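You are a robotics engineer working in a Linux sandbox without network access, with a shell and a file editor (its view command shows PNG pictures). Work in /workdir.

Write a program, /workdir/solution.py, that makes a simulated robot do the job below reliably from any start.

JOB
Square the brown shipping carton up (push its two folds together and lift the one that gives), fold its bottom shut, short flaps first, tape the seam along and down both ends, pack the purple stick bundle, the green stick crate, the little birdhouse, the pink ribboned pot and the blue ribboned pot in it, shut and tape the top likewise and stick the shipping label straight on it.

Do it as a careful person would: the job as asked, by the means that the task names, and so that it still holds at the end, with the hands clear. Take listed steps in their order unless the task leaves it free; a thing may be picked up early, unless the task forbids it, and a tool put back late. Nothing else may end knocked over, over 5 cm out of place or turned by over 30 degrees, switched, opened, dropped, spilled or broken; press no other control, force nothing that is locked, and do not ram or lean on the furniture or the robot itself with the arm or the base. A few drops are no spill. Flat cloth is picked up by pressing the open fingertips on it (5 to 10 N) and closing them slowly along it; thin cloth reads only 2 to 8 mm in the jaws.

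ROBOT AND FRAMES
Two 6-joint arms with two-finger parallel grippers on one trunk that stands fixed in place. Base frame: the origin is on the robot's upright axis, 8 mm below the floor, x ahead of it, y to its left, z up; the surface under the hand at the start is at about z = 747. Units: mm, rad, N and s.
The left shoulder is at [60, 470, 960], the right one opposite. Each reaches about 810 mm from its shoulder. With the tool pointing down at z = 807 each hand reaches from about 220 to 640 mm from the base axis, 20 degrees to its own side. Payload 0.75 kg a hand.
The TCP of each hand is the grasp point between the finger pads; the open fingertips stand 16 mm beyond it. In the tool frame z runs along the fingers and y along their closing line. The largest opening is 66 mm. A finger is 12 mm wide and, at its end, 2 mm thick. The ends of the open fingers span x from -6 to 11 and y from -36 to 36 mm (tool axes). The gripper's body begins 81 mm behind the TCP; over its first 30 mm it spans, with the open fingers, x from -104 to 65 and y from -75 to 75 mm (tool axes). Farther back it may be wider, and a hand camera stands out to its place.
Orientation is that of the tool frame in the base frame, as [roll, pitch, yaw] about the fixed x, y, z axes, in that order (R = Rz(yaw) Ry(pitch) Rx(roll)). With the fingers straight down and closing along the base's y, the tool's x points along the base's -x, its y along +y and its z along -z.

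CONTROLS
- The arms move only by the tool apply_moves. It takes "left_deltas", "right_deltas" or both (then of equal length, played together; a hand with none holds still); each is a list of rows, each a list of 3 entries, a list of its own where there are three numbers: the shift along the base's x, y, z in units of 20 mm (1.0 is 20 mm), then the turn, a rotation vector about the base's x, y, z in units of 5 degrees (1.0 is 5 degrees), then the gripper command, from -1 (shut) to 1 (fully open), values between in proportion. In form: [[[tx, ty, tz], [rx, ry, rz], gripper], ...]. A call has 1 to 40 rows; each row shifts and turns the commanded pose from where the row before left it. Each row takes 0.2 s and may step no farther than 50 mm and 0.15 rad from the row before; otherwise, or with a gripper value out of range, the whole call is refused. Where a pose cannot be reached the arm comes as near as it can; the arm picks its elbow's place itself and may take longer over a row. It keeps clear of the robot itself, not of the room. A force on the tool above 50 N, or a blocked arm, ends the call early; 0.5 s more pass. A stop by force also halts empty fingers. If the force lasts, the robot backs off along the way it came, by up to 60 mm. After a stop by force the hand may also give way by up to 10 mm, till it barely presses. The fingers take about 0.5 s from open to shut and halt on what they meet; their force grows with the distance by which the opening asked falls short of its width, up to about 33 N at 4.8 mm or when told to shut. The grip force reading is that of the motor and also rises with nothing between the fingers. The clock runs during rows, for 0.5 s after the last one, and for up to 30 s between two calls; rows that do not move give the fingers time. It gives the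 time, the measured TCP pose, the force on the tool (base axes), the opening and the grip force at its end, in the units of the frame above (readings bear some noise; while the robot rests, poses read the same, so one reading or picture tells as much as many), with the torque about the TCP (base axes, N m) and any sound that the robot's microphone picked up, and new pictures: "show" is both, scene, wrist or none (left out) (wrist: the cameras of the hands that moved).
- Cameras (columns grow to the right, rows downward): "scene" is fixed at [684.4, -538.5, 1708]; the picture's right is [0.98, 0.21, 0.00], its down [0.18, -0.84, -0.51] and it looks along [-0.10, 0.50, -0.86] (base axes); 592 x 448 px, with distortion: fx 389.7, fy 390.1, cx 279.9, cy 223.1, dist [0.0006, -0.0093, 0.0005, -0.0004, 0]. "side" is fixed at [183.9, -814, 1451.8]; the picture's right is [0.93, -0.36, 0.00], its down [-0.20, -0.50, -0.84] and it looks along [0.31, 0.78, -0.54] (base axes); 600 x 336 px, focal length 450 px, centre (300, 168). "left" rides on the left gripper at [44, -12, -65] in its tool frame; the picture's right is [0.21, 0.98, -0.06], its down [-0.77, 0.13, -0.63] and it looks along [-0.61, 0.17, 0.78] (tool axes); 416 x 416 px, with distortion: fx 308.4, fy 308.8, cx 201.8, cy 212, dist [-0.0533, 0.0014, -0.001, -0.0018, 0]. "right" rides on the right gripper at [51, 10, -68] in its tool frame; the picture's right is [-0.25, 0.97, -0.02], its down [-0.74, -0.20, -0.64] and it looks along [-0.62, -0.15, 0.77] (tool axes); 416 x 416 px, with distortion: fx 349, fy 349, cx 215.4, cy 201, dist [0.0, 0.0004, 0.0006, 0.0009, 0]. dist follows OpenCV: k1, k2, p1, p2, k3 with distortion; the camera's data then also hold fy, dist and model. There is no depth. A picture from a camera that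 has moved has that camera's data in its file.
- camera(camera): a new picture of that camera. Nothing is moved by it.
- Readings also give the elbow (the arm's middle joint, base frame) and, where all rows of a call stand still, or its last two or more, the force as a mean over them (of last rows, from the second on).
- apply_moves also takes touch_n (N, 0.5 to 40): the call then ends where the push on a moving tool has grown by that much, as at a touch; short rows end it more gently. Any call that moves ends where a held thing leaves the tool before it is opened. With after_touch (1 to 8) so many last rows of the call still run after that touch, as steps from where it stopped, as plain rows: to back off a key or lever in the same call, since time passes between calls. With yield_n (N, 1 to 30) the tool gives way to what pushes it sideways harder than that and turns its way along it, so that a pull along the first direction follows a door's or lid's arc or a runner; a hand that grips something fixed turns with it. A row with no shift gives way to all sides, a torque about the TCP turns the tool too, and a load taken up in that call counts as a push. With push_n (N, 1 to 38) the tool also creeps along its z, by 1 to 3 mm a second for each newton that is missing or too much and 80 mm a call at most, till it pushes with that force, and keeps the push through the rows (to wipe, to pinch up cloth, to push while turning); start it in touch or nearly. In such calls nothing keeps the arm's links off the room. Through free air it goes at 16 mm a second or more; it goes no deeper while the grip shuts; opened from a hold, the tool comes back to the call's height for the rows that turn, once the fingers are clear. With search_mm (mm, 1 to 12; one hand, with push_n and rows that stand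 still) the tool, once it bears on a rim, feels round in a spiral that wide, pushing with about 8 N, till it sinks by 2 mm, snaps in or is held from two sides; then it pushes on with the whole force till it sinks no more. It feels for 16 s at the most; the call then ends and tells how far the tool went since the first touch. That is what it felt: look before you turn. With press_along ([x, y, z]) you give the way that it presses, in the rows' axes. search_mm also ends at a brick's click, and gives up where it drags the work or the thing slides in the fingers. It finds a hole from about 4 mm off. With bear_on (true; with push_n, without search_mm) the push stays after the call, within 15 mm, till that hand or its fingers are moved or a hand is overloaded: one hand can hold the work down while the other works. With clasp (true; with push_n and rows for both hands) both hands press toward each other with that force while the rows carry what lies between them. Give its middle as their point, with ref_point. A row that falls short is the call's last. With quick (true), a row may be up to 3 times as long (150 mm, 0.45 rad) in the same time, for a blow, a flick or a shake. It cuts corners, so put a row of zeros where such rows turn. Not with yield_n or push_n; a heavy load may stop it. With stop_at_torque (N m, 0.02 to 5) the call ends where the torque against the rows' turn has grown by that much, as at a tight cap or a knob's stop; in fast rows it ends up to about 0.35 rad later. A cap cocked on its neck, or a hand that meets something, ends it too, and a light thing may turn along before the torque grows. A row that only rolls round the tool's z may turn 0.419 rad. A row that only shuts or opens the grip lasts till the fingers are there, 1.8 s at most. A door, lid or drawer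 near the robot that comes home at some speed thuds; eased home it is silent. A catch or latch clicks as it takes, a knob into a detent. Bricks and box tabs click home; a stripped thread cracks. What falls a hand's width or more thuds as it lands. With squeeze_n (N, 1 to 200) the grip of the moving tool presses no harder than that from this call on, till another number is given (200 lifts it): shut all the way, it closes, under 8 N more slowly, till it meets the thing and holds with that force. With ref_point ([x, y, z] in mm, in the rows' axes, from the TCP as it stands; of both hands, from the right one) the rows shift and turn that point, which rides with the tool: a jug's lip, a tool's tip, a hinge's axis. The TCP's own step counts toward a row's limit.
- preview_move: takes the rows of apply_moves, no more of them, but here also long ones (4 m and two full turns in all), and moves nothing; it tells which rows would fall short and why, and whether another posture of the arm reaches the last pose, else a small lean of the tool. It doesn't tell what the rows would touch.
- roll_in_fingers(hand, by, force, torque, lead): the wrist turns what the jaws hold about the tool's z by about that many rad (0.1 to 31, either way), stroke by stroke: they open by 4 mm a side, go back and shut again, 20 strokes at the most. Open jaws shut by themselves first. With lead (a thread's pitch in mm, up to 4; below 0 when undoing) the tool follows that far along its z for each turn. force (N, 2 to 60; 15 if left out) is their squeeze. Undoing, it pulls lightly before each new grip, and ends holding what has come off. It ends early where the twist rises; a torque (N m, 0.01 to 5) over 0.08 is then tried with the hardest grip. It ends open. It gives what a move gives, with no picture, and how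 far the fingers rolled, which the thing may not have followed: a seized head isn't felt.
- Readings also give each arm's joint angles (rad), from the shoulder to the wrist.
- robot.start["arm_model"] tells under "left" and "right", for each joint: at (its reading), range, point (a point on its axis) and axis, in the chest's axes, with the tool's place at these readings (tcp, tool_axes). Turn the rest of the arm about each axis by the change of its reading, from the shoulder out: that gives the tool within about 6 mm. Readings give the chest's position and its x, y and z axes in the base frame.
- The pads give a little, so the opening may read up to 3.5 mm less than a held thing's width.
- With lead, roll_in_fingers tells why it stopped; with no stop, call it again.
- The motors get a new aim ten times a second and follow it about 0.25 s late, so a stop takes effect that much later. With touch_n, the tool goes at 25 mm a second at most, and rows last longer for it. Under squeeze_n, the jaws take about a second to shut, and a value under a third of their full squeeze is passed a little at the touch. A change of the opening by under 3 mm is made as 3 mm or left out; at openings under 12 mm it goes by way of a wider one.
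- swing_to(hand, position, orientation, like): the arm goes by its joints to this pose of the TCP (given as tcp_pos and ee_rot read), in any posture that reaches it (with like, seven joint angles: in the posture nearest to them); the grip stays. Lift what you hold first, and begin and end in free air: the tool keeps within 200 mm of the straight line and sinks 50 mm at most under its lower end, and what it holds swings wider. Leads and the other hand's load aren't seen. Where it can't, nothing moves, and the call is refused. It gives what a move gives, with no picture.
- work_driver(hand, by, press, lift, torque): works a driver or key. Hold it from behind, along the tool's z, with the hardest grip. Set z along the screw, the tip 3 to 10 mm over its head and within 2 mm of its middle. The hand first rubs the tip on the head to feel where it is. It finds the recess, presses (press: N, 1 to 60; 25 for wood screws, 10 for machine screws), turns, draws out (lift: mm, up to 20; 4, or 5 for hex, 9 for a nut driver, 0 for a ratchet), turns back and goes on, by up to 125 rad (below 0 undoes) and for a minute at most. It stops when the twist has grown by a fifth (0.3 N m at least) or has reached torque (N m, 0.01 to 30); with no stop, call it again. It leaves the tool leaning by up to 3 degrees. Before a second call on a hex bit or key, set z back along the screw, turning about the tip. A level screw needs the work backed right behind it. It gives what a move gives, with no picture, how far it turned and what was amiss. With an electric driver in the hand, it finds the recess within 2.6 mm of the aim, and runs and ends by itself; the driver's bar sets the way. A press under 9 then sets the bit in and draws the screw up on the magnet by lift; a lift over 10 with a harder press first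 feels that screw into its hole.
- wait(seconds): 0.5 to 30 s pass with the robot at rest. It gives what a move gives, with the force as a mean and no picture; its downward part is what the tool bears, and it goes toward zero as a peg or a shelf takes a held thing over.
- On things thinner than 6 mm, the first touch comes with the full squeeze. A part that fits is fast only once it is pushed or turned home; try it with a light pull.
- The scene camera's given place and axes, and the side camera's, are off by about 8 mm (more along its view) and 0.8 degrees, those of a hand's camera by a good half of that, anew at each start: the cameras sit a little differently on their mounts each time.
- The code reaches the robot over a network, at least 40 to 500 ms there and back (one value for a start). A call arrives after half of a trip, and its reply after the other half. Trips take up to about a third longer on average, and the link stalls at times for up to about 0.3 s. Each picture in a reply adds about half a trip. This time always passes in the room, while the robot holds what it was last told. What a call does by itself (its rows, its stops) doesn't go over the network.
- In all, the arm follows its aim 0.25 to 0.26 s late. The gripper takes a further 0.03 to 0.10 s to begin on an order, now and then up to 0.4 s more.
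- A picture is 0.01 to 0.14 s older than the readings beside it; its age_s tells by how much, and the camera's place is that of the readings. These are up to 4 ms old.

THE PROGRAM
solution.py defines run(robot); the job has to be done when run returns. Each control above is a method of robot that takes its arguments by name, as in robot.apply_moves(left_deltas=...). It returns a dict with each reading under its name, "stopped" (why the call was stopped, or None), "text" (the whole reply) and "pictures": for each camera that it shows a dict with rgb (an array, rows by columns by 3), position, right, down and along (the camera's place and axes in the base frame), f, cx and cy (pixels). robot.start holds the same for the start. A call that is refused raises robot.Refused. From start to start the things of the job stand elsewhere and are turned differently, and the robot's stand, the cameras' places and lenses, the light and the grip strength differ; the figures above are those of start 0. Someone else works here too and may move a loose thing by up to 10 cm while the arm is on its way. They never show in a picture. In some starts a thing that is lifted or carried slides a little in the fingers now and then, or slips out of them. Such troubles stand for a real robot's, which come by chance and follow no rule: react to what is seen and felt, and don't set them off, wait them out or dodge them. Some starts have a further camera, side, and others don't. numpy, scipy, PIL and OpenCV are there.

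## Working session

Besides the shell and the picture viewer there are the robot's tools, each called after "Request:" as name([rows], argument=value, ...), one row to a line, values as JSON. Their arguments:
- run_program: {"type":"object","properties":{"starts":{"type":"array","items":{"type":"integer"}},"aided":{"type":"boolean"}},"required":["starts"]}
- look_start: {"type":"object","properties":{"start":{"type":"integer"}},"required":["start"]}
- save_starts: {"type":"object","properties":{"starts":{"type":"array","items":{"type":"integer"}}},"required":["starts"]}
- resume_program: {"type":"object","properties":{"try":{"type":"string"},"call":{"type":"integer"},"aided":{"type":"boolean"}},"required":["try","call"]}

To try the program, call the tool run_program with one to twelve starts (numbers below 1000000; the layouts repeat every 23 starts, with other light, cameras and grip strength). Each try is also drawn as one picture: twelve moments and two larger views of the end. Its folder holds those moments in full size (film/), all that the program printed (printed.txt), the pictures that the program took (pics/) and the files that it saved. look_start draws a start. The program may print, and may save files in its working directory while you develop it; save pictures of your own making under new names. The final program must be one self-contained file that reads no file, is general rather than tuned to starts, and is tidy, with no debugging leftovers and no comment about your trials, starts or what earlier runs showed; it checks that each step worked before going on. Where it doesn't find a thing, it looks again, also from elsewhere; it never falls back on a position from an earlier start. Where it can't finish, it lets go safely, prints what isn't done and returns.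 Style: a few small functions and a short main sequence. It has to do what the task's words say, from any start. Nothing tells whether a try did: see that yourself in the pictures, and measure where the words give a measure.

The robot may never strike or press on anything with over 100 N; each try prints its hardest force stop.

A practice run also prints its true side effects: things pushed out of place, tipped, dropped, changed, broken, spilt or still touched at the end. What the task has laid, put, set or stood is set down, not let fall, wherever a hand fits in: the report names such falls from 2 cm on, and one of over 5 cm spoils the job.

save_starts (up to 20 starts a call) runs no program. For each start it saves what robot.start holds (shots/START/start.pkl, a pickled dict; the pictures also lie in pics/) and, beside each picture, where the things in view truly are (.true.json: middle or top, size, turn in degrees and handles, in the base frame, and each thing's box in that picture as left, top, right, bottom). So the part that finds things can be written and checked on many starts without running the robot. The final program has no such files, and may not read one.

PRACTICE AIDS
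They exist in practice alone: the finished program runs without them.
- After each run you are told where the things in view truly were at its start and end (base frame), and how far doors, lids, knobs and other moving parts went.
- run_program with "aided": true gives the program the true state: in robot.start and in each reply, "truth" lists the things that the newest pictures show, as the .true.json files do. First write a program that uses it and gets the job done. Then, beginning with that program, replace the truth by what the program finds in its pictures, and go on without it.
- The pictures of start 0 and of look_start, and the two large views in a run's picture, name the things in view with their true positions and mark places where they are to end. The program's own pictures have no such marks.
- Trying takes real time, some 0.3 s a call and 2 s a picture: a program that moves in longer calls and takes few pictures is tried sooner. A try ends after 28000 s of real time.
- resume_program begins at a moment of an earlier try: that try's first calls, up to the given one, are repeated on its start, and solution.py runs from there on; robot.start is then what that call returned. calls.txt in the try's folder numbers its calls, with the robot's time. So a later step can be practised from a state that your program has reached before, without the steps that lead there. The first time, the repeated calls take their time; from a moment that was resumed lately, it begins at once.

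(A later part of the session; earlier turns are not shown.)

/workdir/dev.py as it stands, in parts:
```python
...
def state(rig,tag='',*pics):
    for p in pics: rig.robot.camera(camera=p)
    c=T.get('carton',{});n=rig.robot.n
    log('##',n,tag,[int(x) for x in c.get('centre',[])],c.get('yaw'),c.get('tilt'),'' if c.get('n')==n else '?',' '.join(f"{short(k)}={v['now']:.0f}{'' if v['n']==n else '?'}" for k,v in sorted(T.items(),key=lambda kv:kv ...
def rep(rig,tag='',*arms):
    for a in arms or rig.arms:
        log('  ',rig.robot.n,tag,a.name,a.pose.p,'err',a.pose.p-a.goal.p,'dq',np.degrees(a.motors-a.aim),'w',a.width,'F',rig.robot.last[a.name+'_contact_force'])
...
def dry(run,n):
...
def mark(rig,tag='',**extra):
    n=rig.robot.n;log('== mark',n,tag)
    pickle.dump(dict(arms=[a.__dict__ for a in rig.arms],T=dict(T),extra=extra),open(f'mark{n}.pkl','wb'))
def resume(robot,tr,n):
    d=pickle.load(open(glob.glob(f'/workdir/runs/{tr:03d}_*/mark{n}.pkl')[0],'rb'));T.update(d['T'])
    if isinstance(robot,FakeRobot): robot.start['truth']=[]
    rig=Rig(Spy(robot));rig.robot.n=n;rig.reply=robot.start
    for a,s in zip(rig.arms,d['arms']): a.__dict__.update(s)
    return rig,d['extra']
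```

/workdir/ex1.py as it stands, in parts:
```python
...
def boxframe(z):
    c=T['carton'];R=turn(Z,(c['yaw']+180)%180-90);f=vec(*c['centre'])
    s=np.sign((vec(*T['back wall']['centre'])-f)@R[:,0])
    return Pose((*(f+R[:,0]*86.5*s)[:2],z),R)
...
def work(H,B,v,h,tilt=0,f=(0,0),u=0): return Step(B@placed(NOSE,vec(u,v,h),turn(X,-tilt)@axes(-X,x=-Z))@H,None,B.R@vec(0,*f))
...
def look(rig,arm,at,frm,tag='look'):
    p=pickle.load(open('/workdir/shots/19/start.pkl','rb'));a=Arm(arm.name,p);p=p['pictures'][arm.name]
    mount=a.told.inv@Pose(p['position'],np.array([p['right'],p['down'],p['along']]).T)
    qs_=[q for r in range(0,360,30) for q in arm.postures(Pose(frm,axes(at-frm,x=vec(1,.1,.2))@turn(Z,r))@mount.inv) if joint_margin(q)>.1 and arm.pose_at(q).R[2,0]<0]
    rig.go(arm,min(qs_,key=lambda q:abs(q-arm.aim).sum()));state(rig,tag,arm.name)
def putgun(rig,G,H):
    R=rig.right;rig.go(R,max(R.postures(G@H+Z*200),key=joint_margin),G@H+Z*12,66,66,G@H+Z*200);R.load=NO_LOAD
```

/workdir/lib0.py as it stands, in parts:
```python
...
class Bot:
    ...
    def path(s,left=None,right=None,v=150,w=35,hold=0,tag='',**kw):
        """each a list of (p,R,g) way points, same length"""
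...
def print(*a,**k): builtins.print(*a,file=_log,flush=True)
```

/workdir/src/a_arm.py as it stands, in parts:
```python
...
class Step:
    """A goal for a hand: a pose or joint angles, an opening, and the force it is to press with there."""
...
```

View /workdir/tmp/m.png

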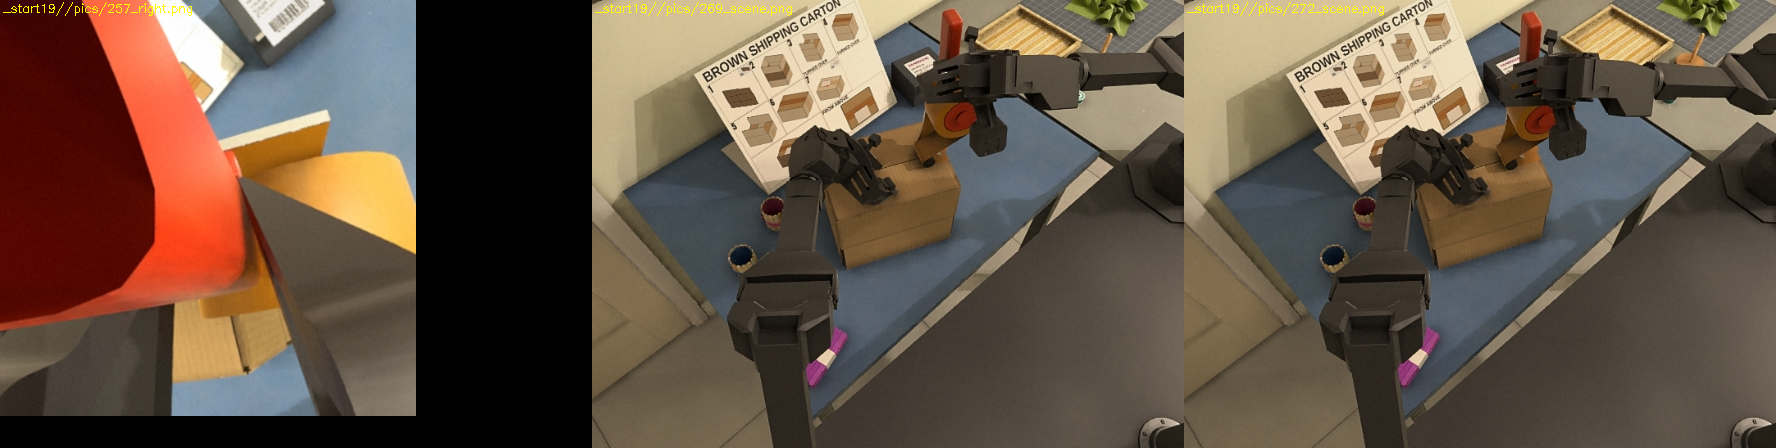

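```bash
cd /workdir && ls && cat src/a_arm.py
```

```text
__pycache__
an1.py
an10.py
an2.py
an3.py
an4.py
an5.py
an6.py
an7.py
an8.py
an9.py
cam.py
dev.py
ex1.py
last.sh
lib0.py
log.txt
mont.py
pics
runs
shots
show.sh
solution.py
src
start0
tmp
zoom.py
import cv2
import numpy as np
from scipy import ndimage
from scipy.optimize import least_squares
from scipy.spatial.transform import Rotation

X, Y, Z = np.eye(3)


class Trouble(Exception):
    """A step could not be done."""


# ---------------------------------------------------------------- geometry

def vec(*values):
    return np.array(values, float)


def unit(v):
    return np.asarray(v, float) / np.linalg.norm(v)


def spin(rotvec):
    return cv2.Rodrigues(np.asarray(rotvec, float))[0]


def turn(axis, degrees):
    return spin(unit(axis) * np.radians(degrees))


def rotvec(matrix):
    return Rotation.from_matrix(matrix).as_rotvec()


def axes(z, x=None, y=None):
    """The rotation with this z axis whose x (or y) axis is nearest to the given one."""
    z = unit(z)
    x = unit(np.cross(y, z) if x is None else x - z * (x @ z))
    return np.stack([x, np.cross(z, x), z], 1)


class Pose:
    """A rigid frame; `pose @ other` chains frames and `pose(points)` maps points."""

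    def __init__(self, p=(0, 0, 0), R=np.eye(3)):
        self.p, self.R = np.array(p, float), np.array(R, float)

    def __matmul__(self, other):
        return Pose(self(other.p), self.R @ other.R)

    def __call__(self, points):
        return np.asarray(points, float) @ self.R.T + self.p

    def __add__(self, shift):
        return Pose(self.p + shift, self.R)

    @property
    def inv(self):
        return Pose(-self.p @ self.R, self.R.T)

    @property
    def yaw(self):
        return np.degrees(np.arctan2(self.R[1, 0], self.R[0, 0]))

    def toward(self, other, part):
        return Pose(self.p + (other.p - self.p) * part, spin(rotvec(other.R @ self.R.T) * part) @ self.R)


def placed(point, at, R):
    """The frame with rotation R whose own `point` lies `at` the given place."""
    return Pose(at - R @ point, R)


# ---------------------------------------------------------------- arms

UPPER_ARM, FOREARM, HAND, ELBOW_CRANK = 305.9, 300.0, 199.7, 0.1974
JOINT_MIN = vec(-3.054, -1.815, 0.21, -3.054, -1.832, -3.054)
JOINT_MAX = vec(3.054, 1.221, 3.106, 3.054, 2.199, 3.054)
JOINT_FRICTION = np.radians([0.24, 0.7, 0.55, 0.28, 0.33, 0.3])
JOINT_SAG = np.radians([0, 0.22, 0.1, 0.9, 0.4, 0])
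JOINT_STIFFNESS = vec(150, 270, 270, 95, 95, 20)
OPEN, ROW_SECONDS = 66.0, 0.2
TIP, NO_LOAD = vec(0, 0, 16), (0.0, (0, 0, 0))


def forward(q):
    """The tool's pose and the elbow's place, from the shoulder."""
    waist = spin(Z * q[0])
    elbow = waist @ spin(Y * (q[1] + ELBOW_CRANK))[:, 2] * UPPER_ARM
    forearm = waist @ spin(Y * (q[1] + q[2]))
    R = forearm @ spin(Z * q[3]) @ spin(Y * q[4]) @ spin(Z * q[5])
    return Pose(elbow + forearm[:, 2] * FOREARM + R[:, 2] * HAND, R), elbow


def inverse(pose):
    """The joint angles for a tool pose from the shoulder, with the wrist bent either way."""
    wrist = pose.p - pose.R[:, 2] * HAND
    bend = np.arccos(np.clip((wrist @ wrist - UPPER_ARM ** 2 - FOREARM ** 2) / (2 * UPPER_ARM * FOREARM), -1, 1))
    lift = np.arctan2(np.hypot(*wrist[:2]), wrist[2])
    lift -= np.arctan2(FOREARM * np.sin(bend), UPPER_ARM + FOREARM * np.cos(bend))
    waist = np.arctan2(wrist[1], wrist[0])
    M = (spin(Z * waist) @ spin(Y * (lift + bend))).T @ pose.R
    return [vec(waist, lift - ELBOW_CRANK, bend + ELBOW_CRANK, np.arctan2(s * M[1, 2], s * M[0, 2]),
                s * np.arccos(np.clip(M[2, 2], -1, 1)), np.arctan2(s * M[2, 1], -s * M[2, 0])) for s in (1, -1)]


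def joint_margin(q):
    return min((q - JOINT_MIN).min(), (JOINT_MAX - q).min())


def joint_torque(q, load, force, at):
    """N m on each joint from the arm's weight with a load (kg, place), and from a force at a point of the tool."""
    tool, elbow = forward(q)
    wrist = tool.p - tool.R[:, 2] * HAND
    across, along = spin(Z * q[0])[:, 1], unit(wrist - elbow)
    points = np.array([Z * 0, Z * 0, elbow, wrist, wrist, wrist])
    hinges = np.array([Z, across, across, along, spin(along * q[3]) @ across, tool.R[:, 2]])
    masses = [(0.8, elbow * 0.7, 2), (0.74, elbow + (wrist - elbow) * 0.63, 3), (0.67, tool((-10, 0, -110)), 6),
              (load[0], tool(load[1]), 6)]
    levers = sum(kg * (place - points) * (np.arange(6) < carriers)[:, None] for kg, place, carriers in masses)
    weight = 9.81e-3 * (levers[:, 0] * hinges[:, 1] - levers[:, 1] * hinges[:, 0])
    return weight, 1e-3 * (np.cross(hinges, tool(at) - points) @ force)


class Step:
    """A goal for a hand: a pose or joint angles, an opening, and the force it is to press with there."""

    def __init__(self, to=None, grip=None, force=(0, 0, 0)):
        self.to, self.grip, self.force = to, grip, np.array(force, float)

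    @classmethod
    def of(cls, goal):
        return goal if isinstance(goal, cls) else cls(grip=goal) if goal is None or np.isscalar(goal) else cls(goal)


class Arm:
    """One arm: its calibration, its aim, and the lead that its soft joints need."""

    def __init__(self, name, reply):
        self.name, self.side = name, 1 if name == "left" else -1
        self.signs = vec(-self.side, 1, 1, -self.side, 1, -self.side)
        self.mount = vec(60, 470 * self.side, 960)
        self.offsets, self.shift = np.zeros(6), np.zeros(3)
        self.load, self.contact = NO_LOAD, TIP
        self.read(reply)
        self.grip = self.width
        self.restart()

    def read(self, reply):
        self.motors = np.array(reply[self.name + "_joint angles"])[[0, 1, 3, 4, 5, 6]] * self.signs
        self.told = Pose(reply[self.name + "_tcp_pos"],
                         Rotation.from_euler("xyz", reply[self.name + "_ee_rot"]).as_matrix())
        self.width = reply[self.name + "_grip_width"]

    def restart(self):
        """Takes the measured pose as the aim."""
        self.aim = self.motors.copy()
        self.command = forward(self.motors - np.radians([0, 0.7, 0.5, 0, 0, 0]))[0] + self.mount
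        self.drag, self.trim, self.force = np.zeros(6), np.zeros(6), np.zeros(3)

    def pose_at(self, motors):
        return forward(motors + self.offsets)[0] + (self.mount + self.shift)

    @property
    def pose(self):
        return self.pose_at(self.motors)

    @property
    def goal(self):
        return self.pose_at(self.aim)

    def postures(self, pose):
        return [q - self.offsets for q in inverse(pose + -(self.mount + self.shift))]

    def solve(self, pose, near):
        turns = [q + 2 * np.pi * np.round((near - q) / (2 * np.pi)) for q in self.postures(pose)]
        return min(turns, key=lambda q: np.abs(q - near).sum())

    def seconds(self, row, step, speed, rate):
        q, grip, force = row
        if step.to is None:
            return 0
        a, b = self.pose_at(q), step.to if isinstance(step.to, Pose) else self.pose_at(step.to)
        angle = np.linalg.norm(rotvec(b.R @ a.R.T) if isinstance(step.to, Pose) else step.to - q)
        return max(np.linalg.norm(b.p - a.p) / speed, np.degrees(angle) / rate, np.linalg.norm(step.force - force) / 20)

    def leg(self, row, step, count):
        """So many rows of (joint angles, opening, force) from this row to the step; poses in a straight line."""
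        q, grip, force = row
        if step.to is None:
            return [(q, grip if step.grip is None else step.grip, force)] * count
        start, rows = self.pose_at(q), []
        for part in np.arange(1, count + 1) / count:
            if isinstance(step.to, Pose):
                q = self.solve(start.toward(step.to, part), q)
                if joint_margin(q) < -0.03 or q[2] < JOINT_MIN[2] + 0.02:
                    raise Trouble(f"the {self.name} arm cannot reach {np.round(step.to.p)} {np.degrees(q)}")
            else:
                q = row[0] + (step.to - row[0]) * part
            opening = grip if step.grip is None else grip + (step.grip - grip) * part
            rows.append((q, opening, force + (step.force - force) * part))
        return rows

    def correct(self):
        """A joint that fell short gets more lead; one that went too far is led the other way."""
        miss = self.aim - self.motors
        way = np.sign(miss) * (np.abs(miss) > 0.0015)
        self.trim += miss * (way * self.drag > 0.7)
        self.drag = np.where(way, way, self.drag)

    def rows_to(self, q, grip, force):
        """The shift and turn of the command that bring the motors to q, against friction and gravity."""
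        step = q - self.aim
        self.drag += (np.sign(step) - self.drag) * (1 - np.exp(-np.abs(step) / 0.005))
        self.trim *= np.exp(-np.abs(step).max() / 0.5)
        torque, push = joint_torque(q, self.load, force, self.contact)
        friction = JOINT_FRICTION + np.radians(0.08) * abs(torque[1]) * vec(0, 1, 0, 0, 0, 0)
        lead = self.drag * friction - JOINT_SAG * torque + push / JOINT_STIFFNESS + self.trim
        command = forward(np.clip(q + lead, JOINT_MIN + 0.02, JOINT_MAX - 0.02))[0] + self.mount
        shift, twist = command.p - self.command.p, rotvec(command.R @ self.command.R.T)
        part = 1 / max(1, np.linalg.norm(shift) / 49, np.linalg.norm(twist) / 0.148)
        self.aim, self.command, self.grip, self.force = q, self.command.toward(command, part), grip, force
        return [(shift * part / 20).tolist(), (np.degrees(twist) * part / 5).tolist(),
                float(np.clip(2 * grip / OPEN - 1, -1, 1))]


class Rig:
    """The robot with both arms, moved in true poses."""

    def __init__(self, robot):
        self.robot = robot
        self.left, self.right = self.arms = Arm("left", robot.start), Arm("right", robot.start)

    def note(self, reply):
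        self.reply = reply
        for arm in self.arms:
            arm.read(reply)
        return reply

    def play(self, tracks):
        """Runs lists of (joint angles, opening), one entry a row, for one arm or both."""
        count = len(next(iter(tracks.values())))
        for first in range(0, count, 40):
            rows = {arm.name + "_deltas": [arm.rows_to(*entry) for entry in track[first:first + 40]]
                    for arm, track in tracks.items()}
            stopped = self.note(self.robot.apply_moves(**rows))["stopped"]
            if stopped:
                for arm in tracks:
                    arm.restart()
                return stopped
        return None

    def move(self, ways, speed=130, rate=32):
        """Leads each arm through its list of steps, poses, joint angles or openings, in time with the other."""
        tracks = {arm: [(arm.aim, arm.grip, arm.force)] for arm in ways}
        for stage in zip(*ways.values()):
            stage = dict(zip(ways, map(Step.of, stage)))
            seconds = max(arm.seconds(tracks[arm][-1], step, speed, rate) for arm, step in stage.items())
            for arm, step in stage.items():
                tracks[arm] += arm.leg(tracks[arm][-1], step, max(1, int(np.ceil(seconds / ROW_SECONDS - 0.01))))
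        return self.play(self.smooth(tracks))

    @staticmethod
    def smooth(tracks, most=0.22):
        """Splits the rows in which a joint would turn too far."""
        out = {arm: [] for arm in tracks}
        for k in range(1, len(next(iter(tracks.values())))):
            parts = int(max(np.abs(t[k][0] - t[k - 1][0]).max() for t in tracks.values()) / most) + 1
            for arm, t in tracks.items():
                out[arm] += [(q, *t[k][1:]) for q in np.linspace(t[k - 1][0], t[k][0], parts + 1)[1:]]
        return out

    def go(self, arm, *way, **pace):
        return self.move({arm: way}, **pace)

    def settle(self, *arms, within=1.5):
        """In free air, trims the commands until the hands are at their aims."""
        for _ in range(4):
            off = [arm for arm in arms if np.linalg.norm(arm.pose.p - arm.goal.p) > within]
            if not off:
                return
            for arm in off:
                arm.correct()
            self.play({arm: [(arm.aim, arm.grip, arm.force)] for arm in off})

    def swing(self, arm, q):
        pose = forward(q)[0] + arm.mount
        self.note(self.robot.swing_to(hand=arm.name, position=pose.p.tolist(),
                                      orientation=Rotation.from_matrix(pose.R).as_euler("xyz").tolist(),
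                                      like=np.insert(q * arm.signs, 2, 0).tolist()))
        arm.restart()
        arm.command = pose
```

```bash
cd /workdir && cat dev.py && cat ex1.py && cat solution.py && cat show.sh last.sh
```

```text
"""practice helpers: loads src/*.py into one namespace, adds logging and truth"""
import sys,glob,pickle,builtins,time,traceback
for _f in sorted(glob.glob('/workdir/src/*.py')): exec(compile(open(_f).read(),_f,'exec'))
np.set_printoptions(precision=1,suppress=True,linewidth=200)
_log=None
def log(*a):
    global _log
    if _log is None: _log=open('log.txt','w')
    builtins.print(*a,file=_log,flush=True)
DOWN=axes(-Z,-X)
T={}
class Spy:
    def __init__(s,robot): s._r=robot;s.start=robot.start;s.Refused=robot.Refused;s.n=0;s.upd(robot.start);s.last=robot.start
    def upd(s,r):
        for x in r.get('truth') or []: T[x['name'].replace('brown shipping carton ','').replace('brown shipping ','')]=dict(x,n=s.n)
    def __getattr__(s,k):
        def f(**kw):
            r=getattr(s._r,k)(**kw);s.n+=1;s.upd(r)
            if 'clock' in r: s.last=r
            if r.get('stopped'): log('!! STOP call',s.n,r['stopped'][:400])
            for l in r['text'].split('\n'):
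                if any(w in l.lower() for w in('sound','heard','thud','click','micro')): log('  ~',s.n,l[:150])
            if k=='camera': pickle.dump(dict(pic=r['pictures'][kw['camera']],read={a:b for a,b in s.last.items() if a not in('pictures','arm_model','truth')},T=dict(T)),open(f"c{s.n:03d}_{kw['camera']}.pkl",'wb'))
            return r
        return f
def short(k): return ''.join(w[0] for w in k.split())
def state(rig,tag='',*pics):
    for p in pics: rig.robot.camera(camera=p)
    c=T.get('carton',{});n=rig.robot.n
    log('##',n,tag,[int(x) for x in c.get('centre',[])],c.get('yaw'),c.get('tilt'),'' if c.get('n')==n else '?',' '.join(f"{short(k)}={v['now']:.0f}{'' if v['n']==n else '?'}" for k,v in sorted(T.items(),key=lambda kv:kv[0].split()[1:]+kv[0].split()) if 'now' in v))
def rep(rig,tag='',*arms):
    for a in arms or rig.arms:
        log('  ',rig.robot.n,tag,a.name,a.pose.p,'err',a.pose.p-a.goal.p,'dq',np.degrees(a.motors-a.aim),'w',a.width,'F',rig.robot.last[a.name+'_contact_force'])
CAL={(19,'left'):([.4,-.6,0,-1.8,-1,2.2],[-.7,1.2,.2]),(19,'right'):([.2,.4,-.7,-.8,1.1,1.],[1.9,0,-1.3]),(5,'left'):([.7,.4,-.3,-2.2,.9,3],[4.3,2.1,1.7]),(5,'right'):([.2,0,.1,-1.5,3.4,-.4],[11.7,3.3,.4]),(3,'left'):([-1.1,.1,.1,3.7,1.7,-1.2],[7.4,-3.1,.4]),(3,'right'):([1,.2,-.1,-3.1,1.1,-1.3],[4.9,2,1.9])}
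def setup(robot,s=None):
    rig=Rig(Spy(robot))
    for a in rig.arms:
        if s is not None: a.offsets=np.radians(CAL[s,a.name][0]);a.shift=vec(*CAL[s,a.name][1])
        if robot.start[a.name+'_grip_force']>15: a.grip=0
    return rig
class FakeRobot:
    """kinematics only"""
    class Refused(Exception): pass
    def __init__(s,n):
        import json
        s.start=pickle.load(open(f'/workdir/shots/{n}/start.pkl','rb'));tr=[]
        for f in sorted(glob.glob(f'/workdir/shots/{n}/pics/*.true.json')):
            d=json.load(open(f));tr+=d if isinstance(d,list) else d['things']
        s.start['truth']=tr;s.fake=True
    def __getattr__(s,k):
        return lambda **kw:dict(s.start,stopped=None,text='',truth=[])
def dry(run,n):
    import os;os.makedirs('/tmp/dry',exist_ok=True);os.chdir('/tmp/dry')
    def note(self,reply):
        self.reply=reply
        for a in self.arms: a.motors=a.aim.copy()
        return reply
    def swing(self,arm,q): arm.motors=q.copy();arm.restart();log('swing',arm.name,np.degrees(q))
    Rig.note=note;Rig.swing=swing
    try: run(FakeRobot(n))
    finally: print(open('log.txt').read())
def qs(rig,tag=''): log('   q',tag,*[np.degrees(a.aim).round() for a in rig.arms])
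def thing(k): 
    t=T[k];log('   T',k,t['n'],t['centre'],t.get('yaw'),t.get('tilt'),t.get('handles',''),t.get('foot_top_z'))
def mark(rig,tag='',**extra):
    n=rig.robot.n;log('== mark',n,tag)
    pickle.dump(dict(arms=[a.__dict__ for a in rig.arms],T=dict(T),extra=extra),open(f'mark{n}.pkl','wb'))
def resume(robot,tr,n):
    d=pickle.load(open(glob.glob(f'/workdir/runs/{tr:03d}_*/mark{n}.pkl')[0],'rb'));T.update(d['T'])
    if isinstance(robot,FakeRobot): robot.start['truth']=[]
    rig=Rig(Spy(robot));rig.robot.n=n;rig.reply=robot.start
    for a,s in zip(rig.arms,d['arms']): a.__dict__.update(s)
    return rig,d['extra']
from dev import *
TIP=vec(0,0,16);HOOK=vec(0,-33,16);LHOOK=vec(0,33,16)
def lean(side,deg): return turn(X,-side*deg)@DOWN
def both(rig,w,**k): return rig.move({rig.left:[a for a,b in w],rig.right:[b for a,b in w]},**k)
def square(rig,F,K,hr=8.5):
    L,R=rig.arms
    pl=F@placed(TIP,vec(0,129,0),lean(1,27));pr=F@placed(HOOK,vec(0,-299,0),lean(-1,19))
    rig.swing(L,L.solve(pl+Z*200,L.aim));rig.swing(R,R.solve(pr+Z*200,R.aim));rig.go(L,0)
    rig.move({L:[pl+Z*60,pl+Z*25],R:[pr+Z*60,pr+Z*25]});rig.settle(L,R)
    rig.move({L:[pl],R:[pr+-Z*3]},speed=30);rep(rig,'table')
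    dl,dr=L.pose.p[2]-pl.p[2],R.pose.p[2]-pr.p[2];log('tip offsets',dl,dr)
    L.shift[2]-=dl;R.shift[2]-=dr
    rig.move({L:[pl+Z*15,pl+Z*2],R:[pr+Z*20,pr+Z*hr]},speed=30);rig.settle(L,R,within=.8);rep(rig,'ready')
    shift=(F.inv@K).p[1]
    def at(d,th,ll,lr,ph=0):
        t=np.radians(th);s=shift*(1-np.cos(t));p=np.radians(ph);s+=120*(1-np.cos(p))
        return F@placed(TIP,vec(0,-111-d+s+240*np.cos(p),2+min(th,30)*.12+240*np.sin(p)),lean(1,ll)),F@placed(HOOK,vec(0,-128+d+s-171*np.cos(t),hr-6+171*np.sin(t)),lean(-1,lr))
    both(rig,[at(*a) for a in((16,2,27,19),(22,5,27,19),(24,9,27,19),(24,14,27,19))],speed=40);state(rig,'14','side')
    both(rig,[at(*a) for a in((22,22,27,19),(20,40,27,19),(17,60,30,19),(14,75,38,22),(12,90,45,26),(12,90,50,38,17),(12,90,55,50,35))],speed=40);state(rig,'over','side');rep(rig)
    both(rig,[at(*a) for a in((12,90,50,38,17),(9,90,45,26))],speed=40);state(rig,'squared','side');rep(rig)
def stand(rig,K,S):
    L,R=rig.arms
    rig.go(R,K@placed(HOOK,vec(0,-122,167),lean(-1,0)),speed=40);state(rig,'corner','side');rep(rig)
    left=lambda y,l=90,g=0:placed(LHOOK,vec(0,y,52),turn(Z,g)@lean(1,l))
    right=lambda y,g=0:placed(TIP,vec(0,-y,52),turn(Z,-g)@lean(-1,90))
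    M=K+Z*88.5
    rig.go(L,K@placed(TIP,vec(0,145,25),lean(1,45)),K@placed(TIP,vec(0,150,150),lean(1,45)),K@placed(TIP,vec(0,150,200),lean(1,35)),66,M@left(131,27)+Z*25);state(rig,'left away','side')
    rig.go(L,M@left(129,27),speed=40);rep(rig)
    rig.go(R,R.goal+Z*30,M@right(150)+Z*50,50,M@right(145));state(rig,'right away','side')
    rig.go(R,M@right(124),speed=40);both(rig,[(M@left(114,40),M@right(112))],speed=40);state(rig,'clasp','side');rep(rig)
    rig.go(L,M@left(114,65),M@left(114));state(rig,'clasp2','side');rep(rig);qs(rig)
    up=M+Z*140;top=S@Pose((0,0,228),turn(Y,90))
    way=[(up,0)]+[(up.toward(top,k/9),30*k/9) for k in range(1,10)]+[(S@Pose((0,0,137),turn(Y,90)),30)]
    mark(rig,'clasped')
    for m,g in way: both(rig,[(m@left(114,90,g),m@right(112,g))],speed=70,rate=25);state(rig,g,'side');rep(rig)
    state(rig,'stood','side','scene');rep(rig);qs(rig)
    m=way[-1][0]
    for y in(124,135,150):
        both(rig,[(m@left(y,90,30),m@right(y,30))],speed=30);state(rig,f'rel {y}','side')
    both(rig,[(L.goal+Z*200,R.goal+Z*200)]);state(rig,'free','side','scene')
    mark(rig,'free')
def boxframe(z):
    c=T['carton'];R=turn(Z,(c['yaw']+180)%180-90);f=vec(*c['centre'])
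    s=np.sign((vec(*T['back wall']['centre'])-f)@R[:,0])
    return Pose((*(f+R[:,0]*86.5*s)[:2],z),R)
NOSE=vec(140,-50,0)
def grasp(dip): return placed(TIP,vec(-37,-17,-8),turn(Y,dip-90)@DOWN)
def work(H,B,v,h,tilt=0,f=(0,0),u=0): return Step(B@placed(NOSE,vec(u,v,h),turn(X,-tilt)@axes(-X,x=-Z))@H,None,B.R@vec(0,*f))
def truedip(rig):
    g=T['red tape gun'];P=rig.right.pose.inv
    r=least_squares(lambda p:np.r_[((Pose(p[2:])@grasp(p[0]).inv@Pose((-37,-17,0),turn(Z,p[1]))@Pose((37,17,0)))([[0,0,0],[-93,-17,0]])-P([g['centre'],g['handles'][0]])).ravel(),p[2:]*.02],[50,0,0,0,0]);log('   dip,roll,shift',r.x,g['n'])
    return r.x[0]
def getgun(rig,dip=50):
    R=rig.right;g=T['red tape gun'];G=Pose(g['centre'],turn(Z,g['yaw']));H=grasp(dip)
    rig.go(R,Step(max(R.postures(G@H+Z*200),key=joint_margin),50))
    rig.go(R,G@H+Z*50);state(rig,'look','right');g=T['red tape gun'];G=Pose(g['centre'],turn(Z,g['yaw']));rig.go(R,G@H+Z*40);rig.settle(R);rig.go(R,G@H,speed=50);rig.settle(R);rig.go(R,0,0,0);rep(rig,'grasp',R);state(rig,'grasp','right');truedip(rig);qs(rig)
    R.load=(.3,H.inv((10,0,0)));R.contact=H.inv(NOSE);rig.go(R,G@H+Z*250);qs(rig);state(rig,'lifted','right');truedip(rig)
    return G
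def look(rig,arm,at,frm,tag='look'):
    p=pickle.load(open('/workdir/shots/19/start.pkl','rb'));a=Arm(arm.name,p);p=p['pictures'][arm.name]
    mount=a.told.inv@Pose(p['position'],np.array([p['right'],p['down'],p['along']]).T)
    qs_=[q for r in range(0,360,30) for q in arm.postures(Pose(frm,axes(at-frm,x=vec(1,.1,.2))@turn(Z,r))@mount.inv) if joint_margin(q)>.1 and arm.pose_at(q).R[2,0]<0]
    rig.go(arm,min(qs_,key=lambda q:abs(q-arm.aim).sum()));state(rig,tag,arm.name)
def putgun(rig,G,H):
    R=rig.right;rig.go(R,max(R.postures(G@H+Z*200),key=joint_margin),G@H+Z*12,66,66,G@H+Z*200);R.load=NO_LOAD
import sys; sys.path.insert(0,'/workdir')
from ex1 import *
def run(robot):
    rig,e=resume(robot,37,220);L,R=rig.arms;G,H=e['G'],e['H'];B=boxframe(735+189)
    for v,h,t,f in((-100,22,-10,(0,0)),(-100,13,0,(0,-6)),(-90,13,0,(0,-8)),(-70,13,0,(0,-8)),(-50,13,0,(0,-8)),(-30,13,0,(0,-8)),(-30,20,0,(0,0)),(-30,35,0,(0,0)),(-30,60,-10,(0,0))):
        rig.go(R,work(H,B,v,h,t,f),speed=30);rep(rig,f'{v} {h}',R);state(rig,'','scene','left');truedip(rig);mark(rig,G=G,H=H)
    putgun(rig,G,H);look(rig,R,B((0,-110,-10)),B((-30,-230,100)))
if __name__=='__main__': dry(run,19)
d=$(sh last.sh); sed 's/[bflr][bt]f=-\?0?\? //g; s/ dq \[[^]]*\]//' $d/log.txt | cut -c1-170; cp $d/film.png tmp/m.png
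ls -td /workdir/runs/*/ | head -1
```

View /workdir/start0/pics/000_scene.png

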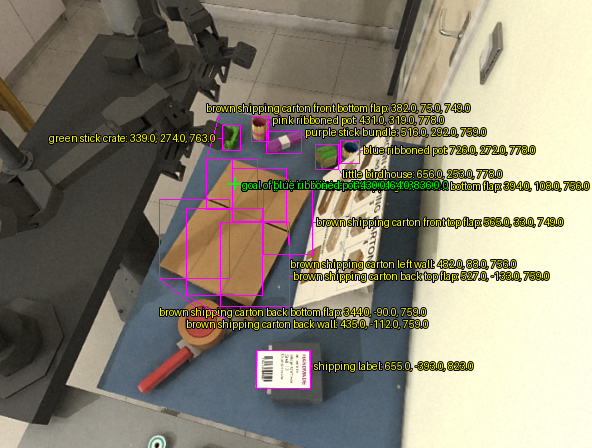

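```bash
cd /workdir && ls runs | tail -50 | tr '\n' ' '; cat mont.py zoom.py cam.py; ls runs/003_start19 runs/003_start19/pics | head -60; python3 -c "
import json
d=json.load(open('shots/19/pics/000_scene.true.json'))
for t in (d if isinstance(d,list) else d['things']): print(t)
"
```

```text
003_start19 004_start19 005_start19 005_start3 005_start5 006_start19 007_start19 008_start19 009_start19 010_start19 011_start19 012_start19 013_start19 014_start19 015_start19 016_start19 017_start19 018_start19 019_start19 020_start19 021_start19 022_start19 023_start19 024_start19 025_start19 026_start19 027_start19 028_start19 029_start19 030_start19 031_start19 032_start19 033_start19 034_start19 035_start19 036_start19 037_start19 038_start19 import sys,cv2,numpy as np
def mont(files,cols,out,scale=1.0,label=True):
    ims=[]
    for f in files:
        im=cv2.imread(f) if isinstance(f,str) else f
        im=cv2.resize(im,None,fx=scale,fy=scale,interpolation=cv2.INTER_CUBIC if scale>1 else cv2.INTER_AREA)
        if label and isinstance(f,str): cv2.putText(im,f[-28:],(3,12),0,0.4,(0,255,255),1)
        ims.append(im)
    h=max(i.shape[0] for i in ims);w=max(i.shape[1] for i in ims)
    rows=(len(ims)+cols-1)//cols
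    M=np.zeros((rows*h,cols*w,3),np.uint8)
    for k,i in enumerate(ims): M[k//cols*h:k//cols*h+i.shape[0],k%cols*w:k%cols*w+i.shape[1]]=i
    cv2.imwrite(out,M)
if __name__=='__main__':
    mont(sys.argv[4:],int(sys.argv[2]),sys.argv[1],float(sys.argv[3]))
"""zoom.py cam radius x y z [calls...]: crops of the newest try about a point"""
import sys,glob,pickle,subprocess,os,numpy as np,cv2
from cam import project
d=os.environ.get('D') or subprocess.getoutput('sh last.sh');cam=sys.argv[1];r=float(sys.argv[2]);P=np.array(sys.argv[3:6],float);out=[]
for c in cam.split(','):
  for f in sorted(glob.glob(d+f'/c*_{c}.pkl'),key=lambda f:int(f.split('/c')[-1].split('_')[0])):
    n=f.split('/c')[-1].split('_')[0]
    if sys.argv[6:] and str(int(n)) not in sys.argv[6:]: continue
    p=pickle.load(open(f,'rb'))['pic'];u,v=project(p,P);s=200/(r*p['f']/np.linalg.norm(P-p['position']))
    im=cv2.warpAffine(p['rgb'][...,::-1],np.array([[s,0,200-s*u],[0,s,200-s*v]]),(400,400),flags=cv2.INTER_CUBIC);cv2.putText(im,n,(3,14),0,.5,(0,255,255));out.append(im)
k=min(4,len(out));out+=[out[0]*0]*(-len(out)%k)
cv2.imwrite('tmp/m.png',np.vstack([np.hstack(out[i:i+k]) for i in range(0,len(out),k)]))
import numpy as np,cv2
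def project(p,P):
    P=np.asarray(P,float);d=P-np.asarray(p['position'])
    z=d@np.asarray(p['along']);x=d@np.asarray(p['right'])/z;y=d@np.asarray(p['down'])/z
    if 'dist' in p:
        k1,k2,p1,p2,k3=p['dist'];r=x*x+y*y;s=1+k1*r+k2*r*r+k3*r**3
        x,y=x*s+2*p1*x*y+p2*(r+2*x*x),y*s+p1*(r+2*y*y)+2*p2*x*y
    return np.stack([p['cx']+p['f']*x,p['cy']+p.get('fy',p['f'])*y],-1)
def ortho(p,z,x0=100,x1=1000,y0=-700,y1=600,res=2):
    X,Y=np.meshgrid(np.arange(x1,x0,-res),np.arange(y1,y0,-res),indexing='ij')
    uv=project(p,np.stack([X,Y,np.full(X.shape,z)],-1)).astype(np.float32)
    return cv2.remap(p['rgb'],uv[...,0],uv[...,1],cv2.INTER_LINEAR)
runs/003_start19:
calls.txt
film
film.png
p0.pkl
p1.pkl
p10.pkl
p11.pkl
p2.pkl
p3.pkl
p4.pkl
p5.pkl
p6.pkl
p7.pkl
p8.pkl
p9.pkl
pics
printed.txt
solution.py

runs/003_start19/pics:
000_left.json
000_left.png
000_right.json
000_right.png
000_scene.json
000_scene.png
000_side.json
000_side.png
007_left.json
007_left.png
011_right.json
011_right.png
013_right.json
013_right.png
015_right.json
015_right.png
018_right.json
018_right.png
020_right.json
020_right.png
024_right.json
024_right.png
027_right.json
027_right.png
032_left.json
032_left.png
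035_left.json
035_left.png
037_left.json
037_left.png
038_right.json
038_right.png
{'name': 'brown shipping carton', 'centre': [426.0, 81.0, 737.0], 'size': [240.0, 101.0, 4.0], 'yaw': -95.0, 'tilt': 0, 'foot_top_z': [735.0, 739.0], 'box': [217, 244, 311, 290]}
{'name': 'purple stick bundle', 'centre': [285.0, 307.0, 747.0], 'size': [112.0, 30.0, 24.0], 'yaw': -72.0, 'tilt': 0, 'foot_top_z': [735.0, 759.0], 'box': [209, 327, 256, 388]}
{'name': 'brown shipping carton inside', 'top': [381.0, 85.0, 824.0], 'size': [228.0, 158.0], 'yaw': -95.0}
{'name': 'green stick crate', 'centre': [371.0, 316.0, 751.0], 'size': [74.0, 48.0, 32.0], 'yaw': -141.0, 'tilt': 0, 'foot_top_z': [735.0, 767.0], 'box': [178, 309, 224, 343]}
{'name': 'little birdhouse', 'centre': [620.0, -34.0, 766.0], 'size': [50.0, 46.0, 62.0], 'yaw': -118.0, 'tilt': 0, 'foot_top_z': [735.0, 797.0], 'box': [249, 137, 274, 171]}
{'name': 'pink ribboned pot', 'centre': [599.0, 199.0, 766.0], 'size': [51.0, 49.0, 61.0], 'yaw': 133.0, 'tilt': 0, 'foot_top_z': [735.0, 796.0], 'box': [169, 196, 197, 231]}
{'name': 'blue ribboned pot', 'centre': [535.0, 296.0, 766.0], 'size': [51.0, 49.0, 61.0], 'yaw': -168.0, 'tilt': 0, 'foot_top_z': [735.0, 796.0], 'box': [160, 242, 178, 278]}
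{'name': 'shipping label', 'centre': [673.0, -326.0, 811.0], 'size': [76.0, 114.0, 0.0], 'yaw': -99.0, 'tilt': 0, 'foot_top_z': [810.0, 811.0], 'box': [312, 64, 344, 92]}
{'name': 'brown shipping carton back wall', 'centre': [411.0, -88.0, 747.0], 'moves': 'turns', 'axis': [-1.0, 0.08, 0.0], 'pivot': [401.0, -207.0, 745.0], 'now': 178.0, 'shut_open': [90.0, 0.0], 'box': [281, 162, 393, 245]}
{'name': 'brown shipping carton back bottom flap', 'centre': [318.0, -80.0, 747.0], 'handles': [[280.0, -116.0, 747.0]], 'moves': 'turns', 'axis': [-0.08, -1.0, 0.0], 'pivot': [361.0, -84.0, 747.0], 'now': 0.0, 'shut_open': [90.0, 0.0], 'box': [311, 191, 418, 273]}
{'name': 'brown shipping carton back top flap', 'centre': [505.0, -96.0, 747.0], 'handles': [[539.0, -99.0, 747.0]], 'moves': 'turns', 'axis': [0.08, 1.0, 0.0], 'pivot': [462.0, -92.0, 747.0], 'now': 0.0, 'shut_open': [90.0, 0.0], 'box': [261, 142, 363, 211]}
{'name': 'red tape gun', 'centre': [426.0, -342.0, 764.0], 'size': [307.0, 125.0, 58.0], 'yaw': 0.0, 'tilt': 0, 'foot_top_z': [735.0, 793.0], 'handles': [[333.0, -359.0, 764.0]], 'box': [372, 86, 467, 175]}
{'name': 'brown shipping carton front bottom flap', 'centre': [332.0, 89.0, 737.0], 'handles': [[301.0, 131.0, 737.0]], 'moves': 'turns', 'axis': [0.08, 1.0, 0.0], 'pivot': [375.0, 86.0, 737.0], 'now': 0.0, 'shut_open': [90.0, 0.0], 'box': [244, 245, 358, 321]}
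{'name': 'brown shipping carton front top flap', 'centre': [519.0, 74.0, 737.0], 'handles': [[554.0, 71.0, 737.0]], 'moves': 'turns', 'axis': [-0.08, -1.0, 0.0], 'pivot': [476.0, 77.0, 737.0], 'now': 0.0, 'shut_open': [90.0, 0.0], 'box': [198, 188, 282, 253]}
{'name': 'brown shipping carton left wall', 'centre': [428.0, 116.0, 744.0], 'moves': 'turns', 'axis': [-1.0, 0.08, 0.0], 'pivot': [421.0, 32.0, 745.0], 'now': 2.0, 'shut_open': [90.0, 0.0], 'box': [217, 214, 307, 287]}
{'name': 'brown shipping carton left bottom flap', 'centre': [339.0, 124.0, 744.0], 'handles': [[302.0, 100.0, 745.0]], 'moves': 'turns', 'axis': [-0.08, -1.0, 0.03], 'pivot': [382.0, 120.0, 744.0], 'now': 0.0, 'shut_open': [90.0, 0.0], 'box': [243, 244, 332, 318]}
```

```bash
cd /workdir && cat > solution.py <<'E'
import sys; sys.path.insert(0,'/workdir')
from ex1 import *
def run(robot):
    rig,e=resume(robot,38,235);L,R=rig.arms;G,H=e['G'],e['H'];B=boxframe(735+189)
    for v,h,t,f in((-50,20,0,(0,0)),(-50,35,-3,(0,0)),(-55,60,-10,(0,0)),(-75,100,-15,(0,0))):
        rig.go(R,work(H,B,v,h,t,f),speed=30);rep(rig,f'{v} {h}',R);state(rig,'','scene','side')
    putgun(rig,G,H);look(rig,R,B((0,-110,-10)),B((-30,-230,100)))
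    look(rig,R,B((0,-80,0)),B((0,-130,170)))
    mark(rig,G=G,H=H)
    rig.go(L,Step(L.goal+Z*2),L.goal+Z*60,speed=30);state(rig,'left off','right','scene')
if __name__=='__main__': dry(run,19)
E
python3 solution.py | cut -c1-150 | tail
```

```text
   236 -50 20 right [ 410.1  -59.8 1131.2] err [0. 0. 0.] dq [0. 0. 0. 0. 0. 0.] w 21.8 F [0.2, 0.3, -0.1]
## 238  [365, 48, 872] -112.0 90 ? bbf=90? fbf=90? lbf=90? rbf=90? btf=2? ftf=-2? ltf=0? rtf=-0? bw=92? lw=88? rw=88?
   239 -50 35 right [ 406.5  -68.8 1144.3] err [0. 0. 0.] dq [0. 0. 0. 0. 0. 0.] w 21.8 F [0.2, 0.3, -0.1]
## 241  [365, 48, 872] -112.0 90 ? bbf=90? fbf=90? lbf=90? rbf=90? btf=2? ftf=-2? ltf=0? rtf=-0? bw=92? lw=88? rw=88?
   242 -55 60 right [ 396.3  -94.1 1162.7] err [0. 0. 0.] dq [0. 0. 0. 0. 0. 0.] w 21.8 F [0.2, 0.3, -0.1]
## 244  [365, 48, 872] -112.0 90 ? bbf=90? fbf=90? lbf=90? rbf=90? btf=2? ftf=-2? ltf=0? rtf=-0? bw=92? lw=88? rw=88?
   245 -75 100 right [ 383.  -126.8 1196.3] err [0. 0. 0.] dq [0. 0. 0. 0. 0. 0.] w 21.8 F [0.2, 0.3, -0.1]
## 247  [365, 48, 872] -112.0 90 ? bbf=90? fbf=90? lbf=90? rbf=90? btf=2? ftf=-2? ltf=0? rtf=-0? bw=92? lw=88? rw=88?
## 251 look [365, 48, 872] -112.0 90 ? bbf=90? fbf=90? lbf=90? rbf=90? btf=2? ftf=-2? ltf=0? rtf=-0? bw=92? lw=88? rw=88?
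Traceback (most recent call last):
  File "/workdir/solution.py", line 11, in <module>
    if __name__=='__main__': dry(run,19)
                             ~~~^^^^^^^^
  File "/workdir/dev.py", line 60, in dry
    try: run(FakeRobot(n))
         ~~~^^^^^^^^^^^^^^
  File "/workdir/solution.py", line 8, in run
    look(rig,R,B((0,-80,0)),B((0,-130,170)))
    ~~~~^^^^^^^^^^^^^^^^^^^^^^^^^^^^^^^^^^^^
  File "/workdir/ex1.py", line 63, in look
    rig.go(arm,min(qs_,key=lambda q:abs(q-arm.aim).sum()));state(rig,tag,arm.name)
               ~~~^^^^^^^^^^^^^^^^^^^^^^^^^^^^^^^^^^^^^^^
ValueError: min() iterable argument is empty
```

```bash
cd /workdir && sed -i 's/look(rig,R,B((0,-80,0)),B((0,-130,170)))/qs(rig);look(rig,R,B((0,-80,0)),B((-30,-190,140)));qs(rig)/' solution.py && python3 solution.py | cut -c1-150 | tail -6
```

```text
   q  [ -39.   33.   73.  -37.   63. -103.] [ 49.  13.  92.  -5.  62. -26.]
## 253 look [365, 48, 872] -112.0 90 ? bbf=90? fbf=90? lbf=90? rbf=90? btf=2? ftf=-2? ltf=0? rtf=-0? bw=92? lw=88? rw=88?
   q  [ -39.   33.   73.  -37.   63. -103.] [ 44.  24.  68.  11.  85. -12.]
== mark 253 
## 256 left off [365, 48, 872] -112.0 90 ? bbf=90? fbf=90? lbf=90? rbf=90? btf=2? ftf=-2? ltf=0? rtf=-0? bw=92? lw=88? rw=88?
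```

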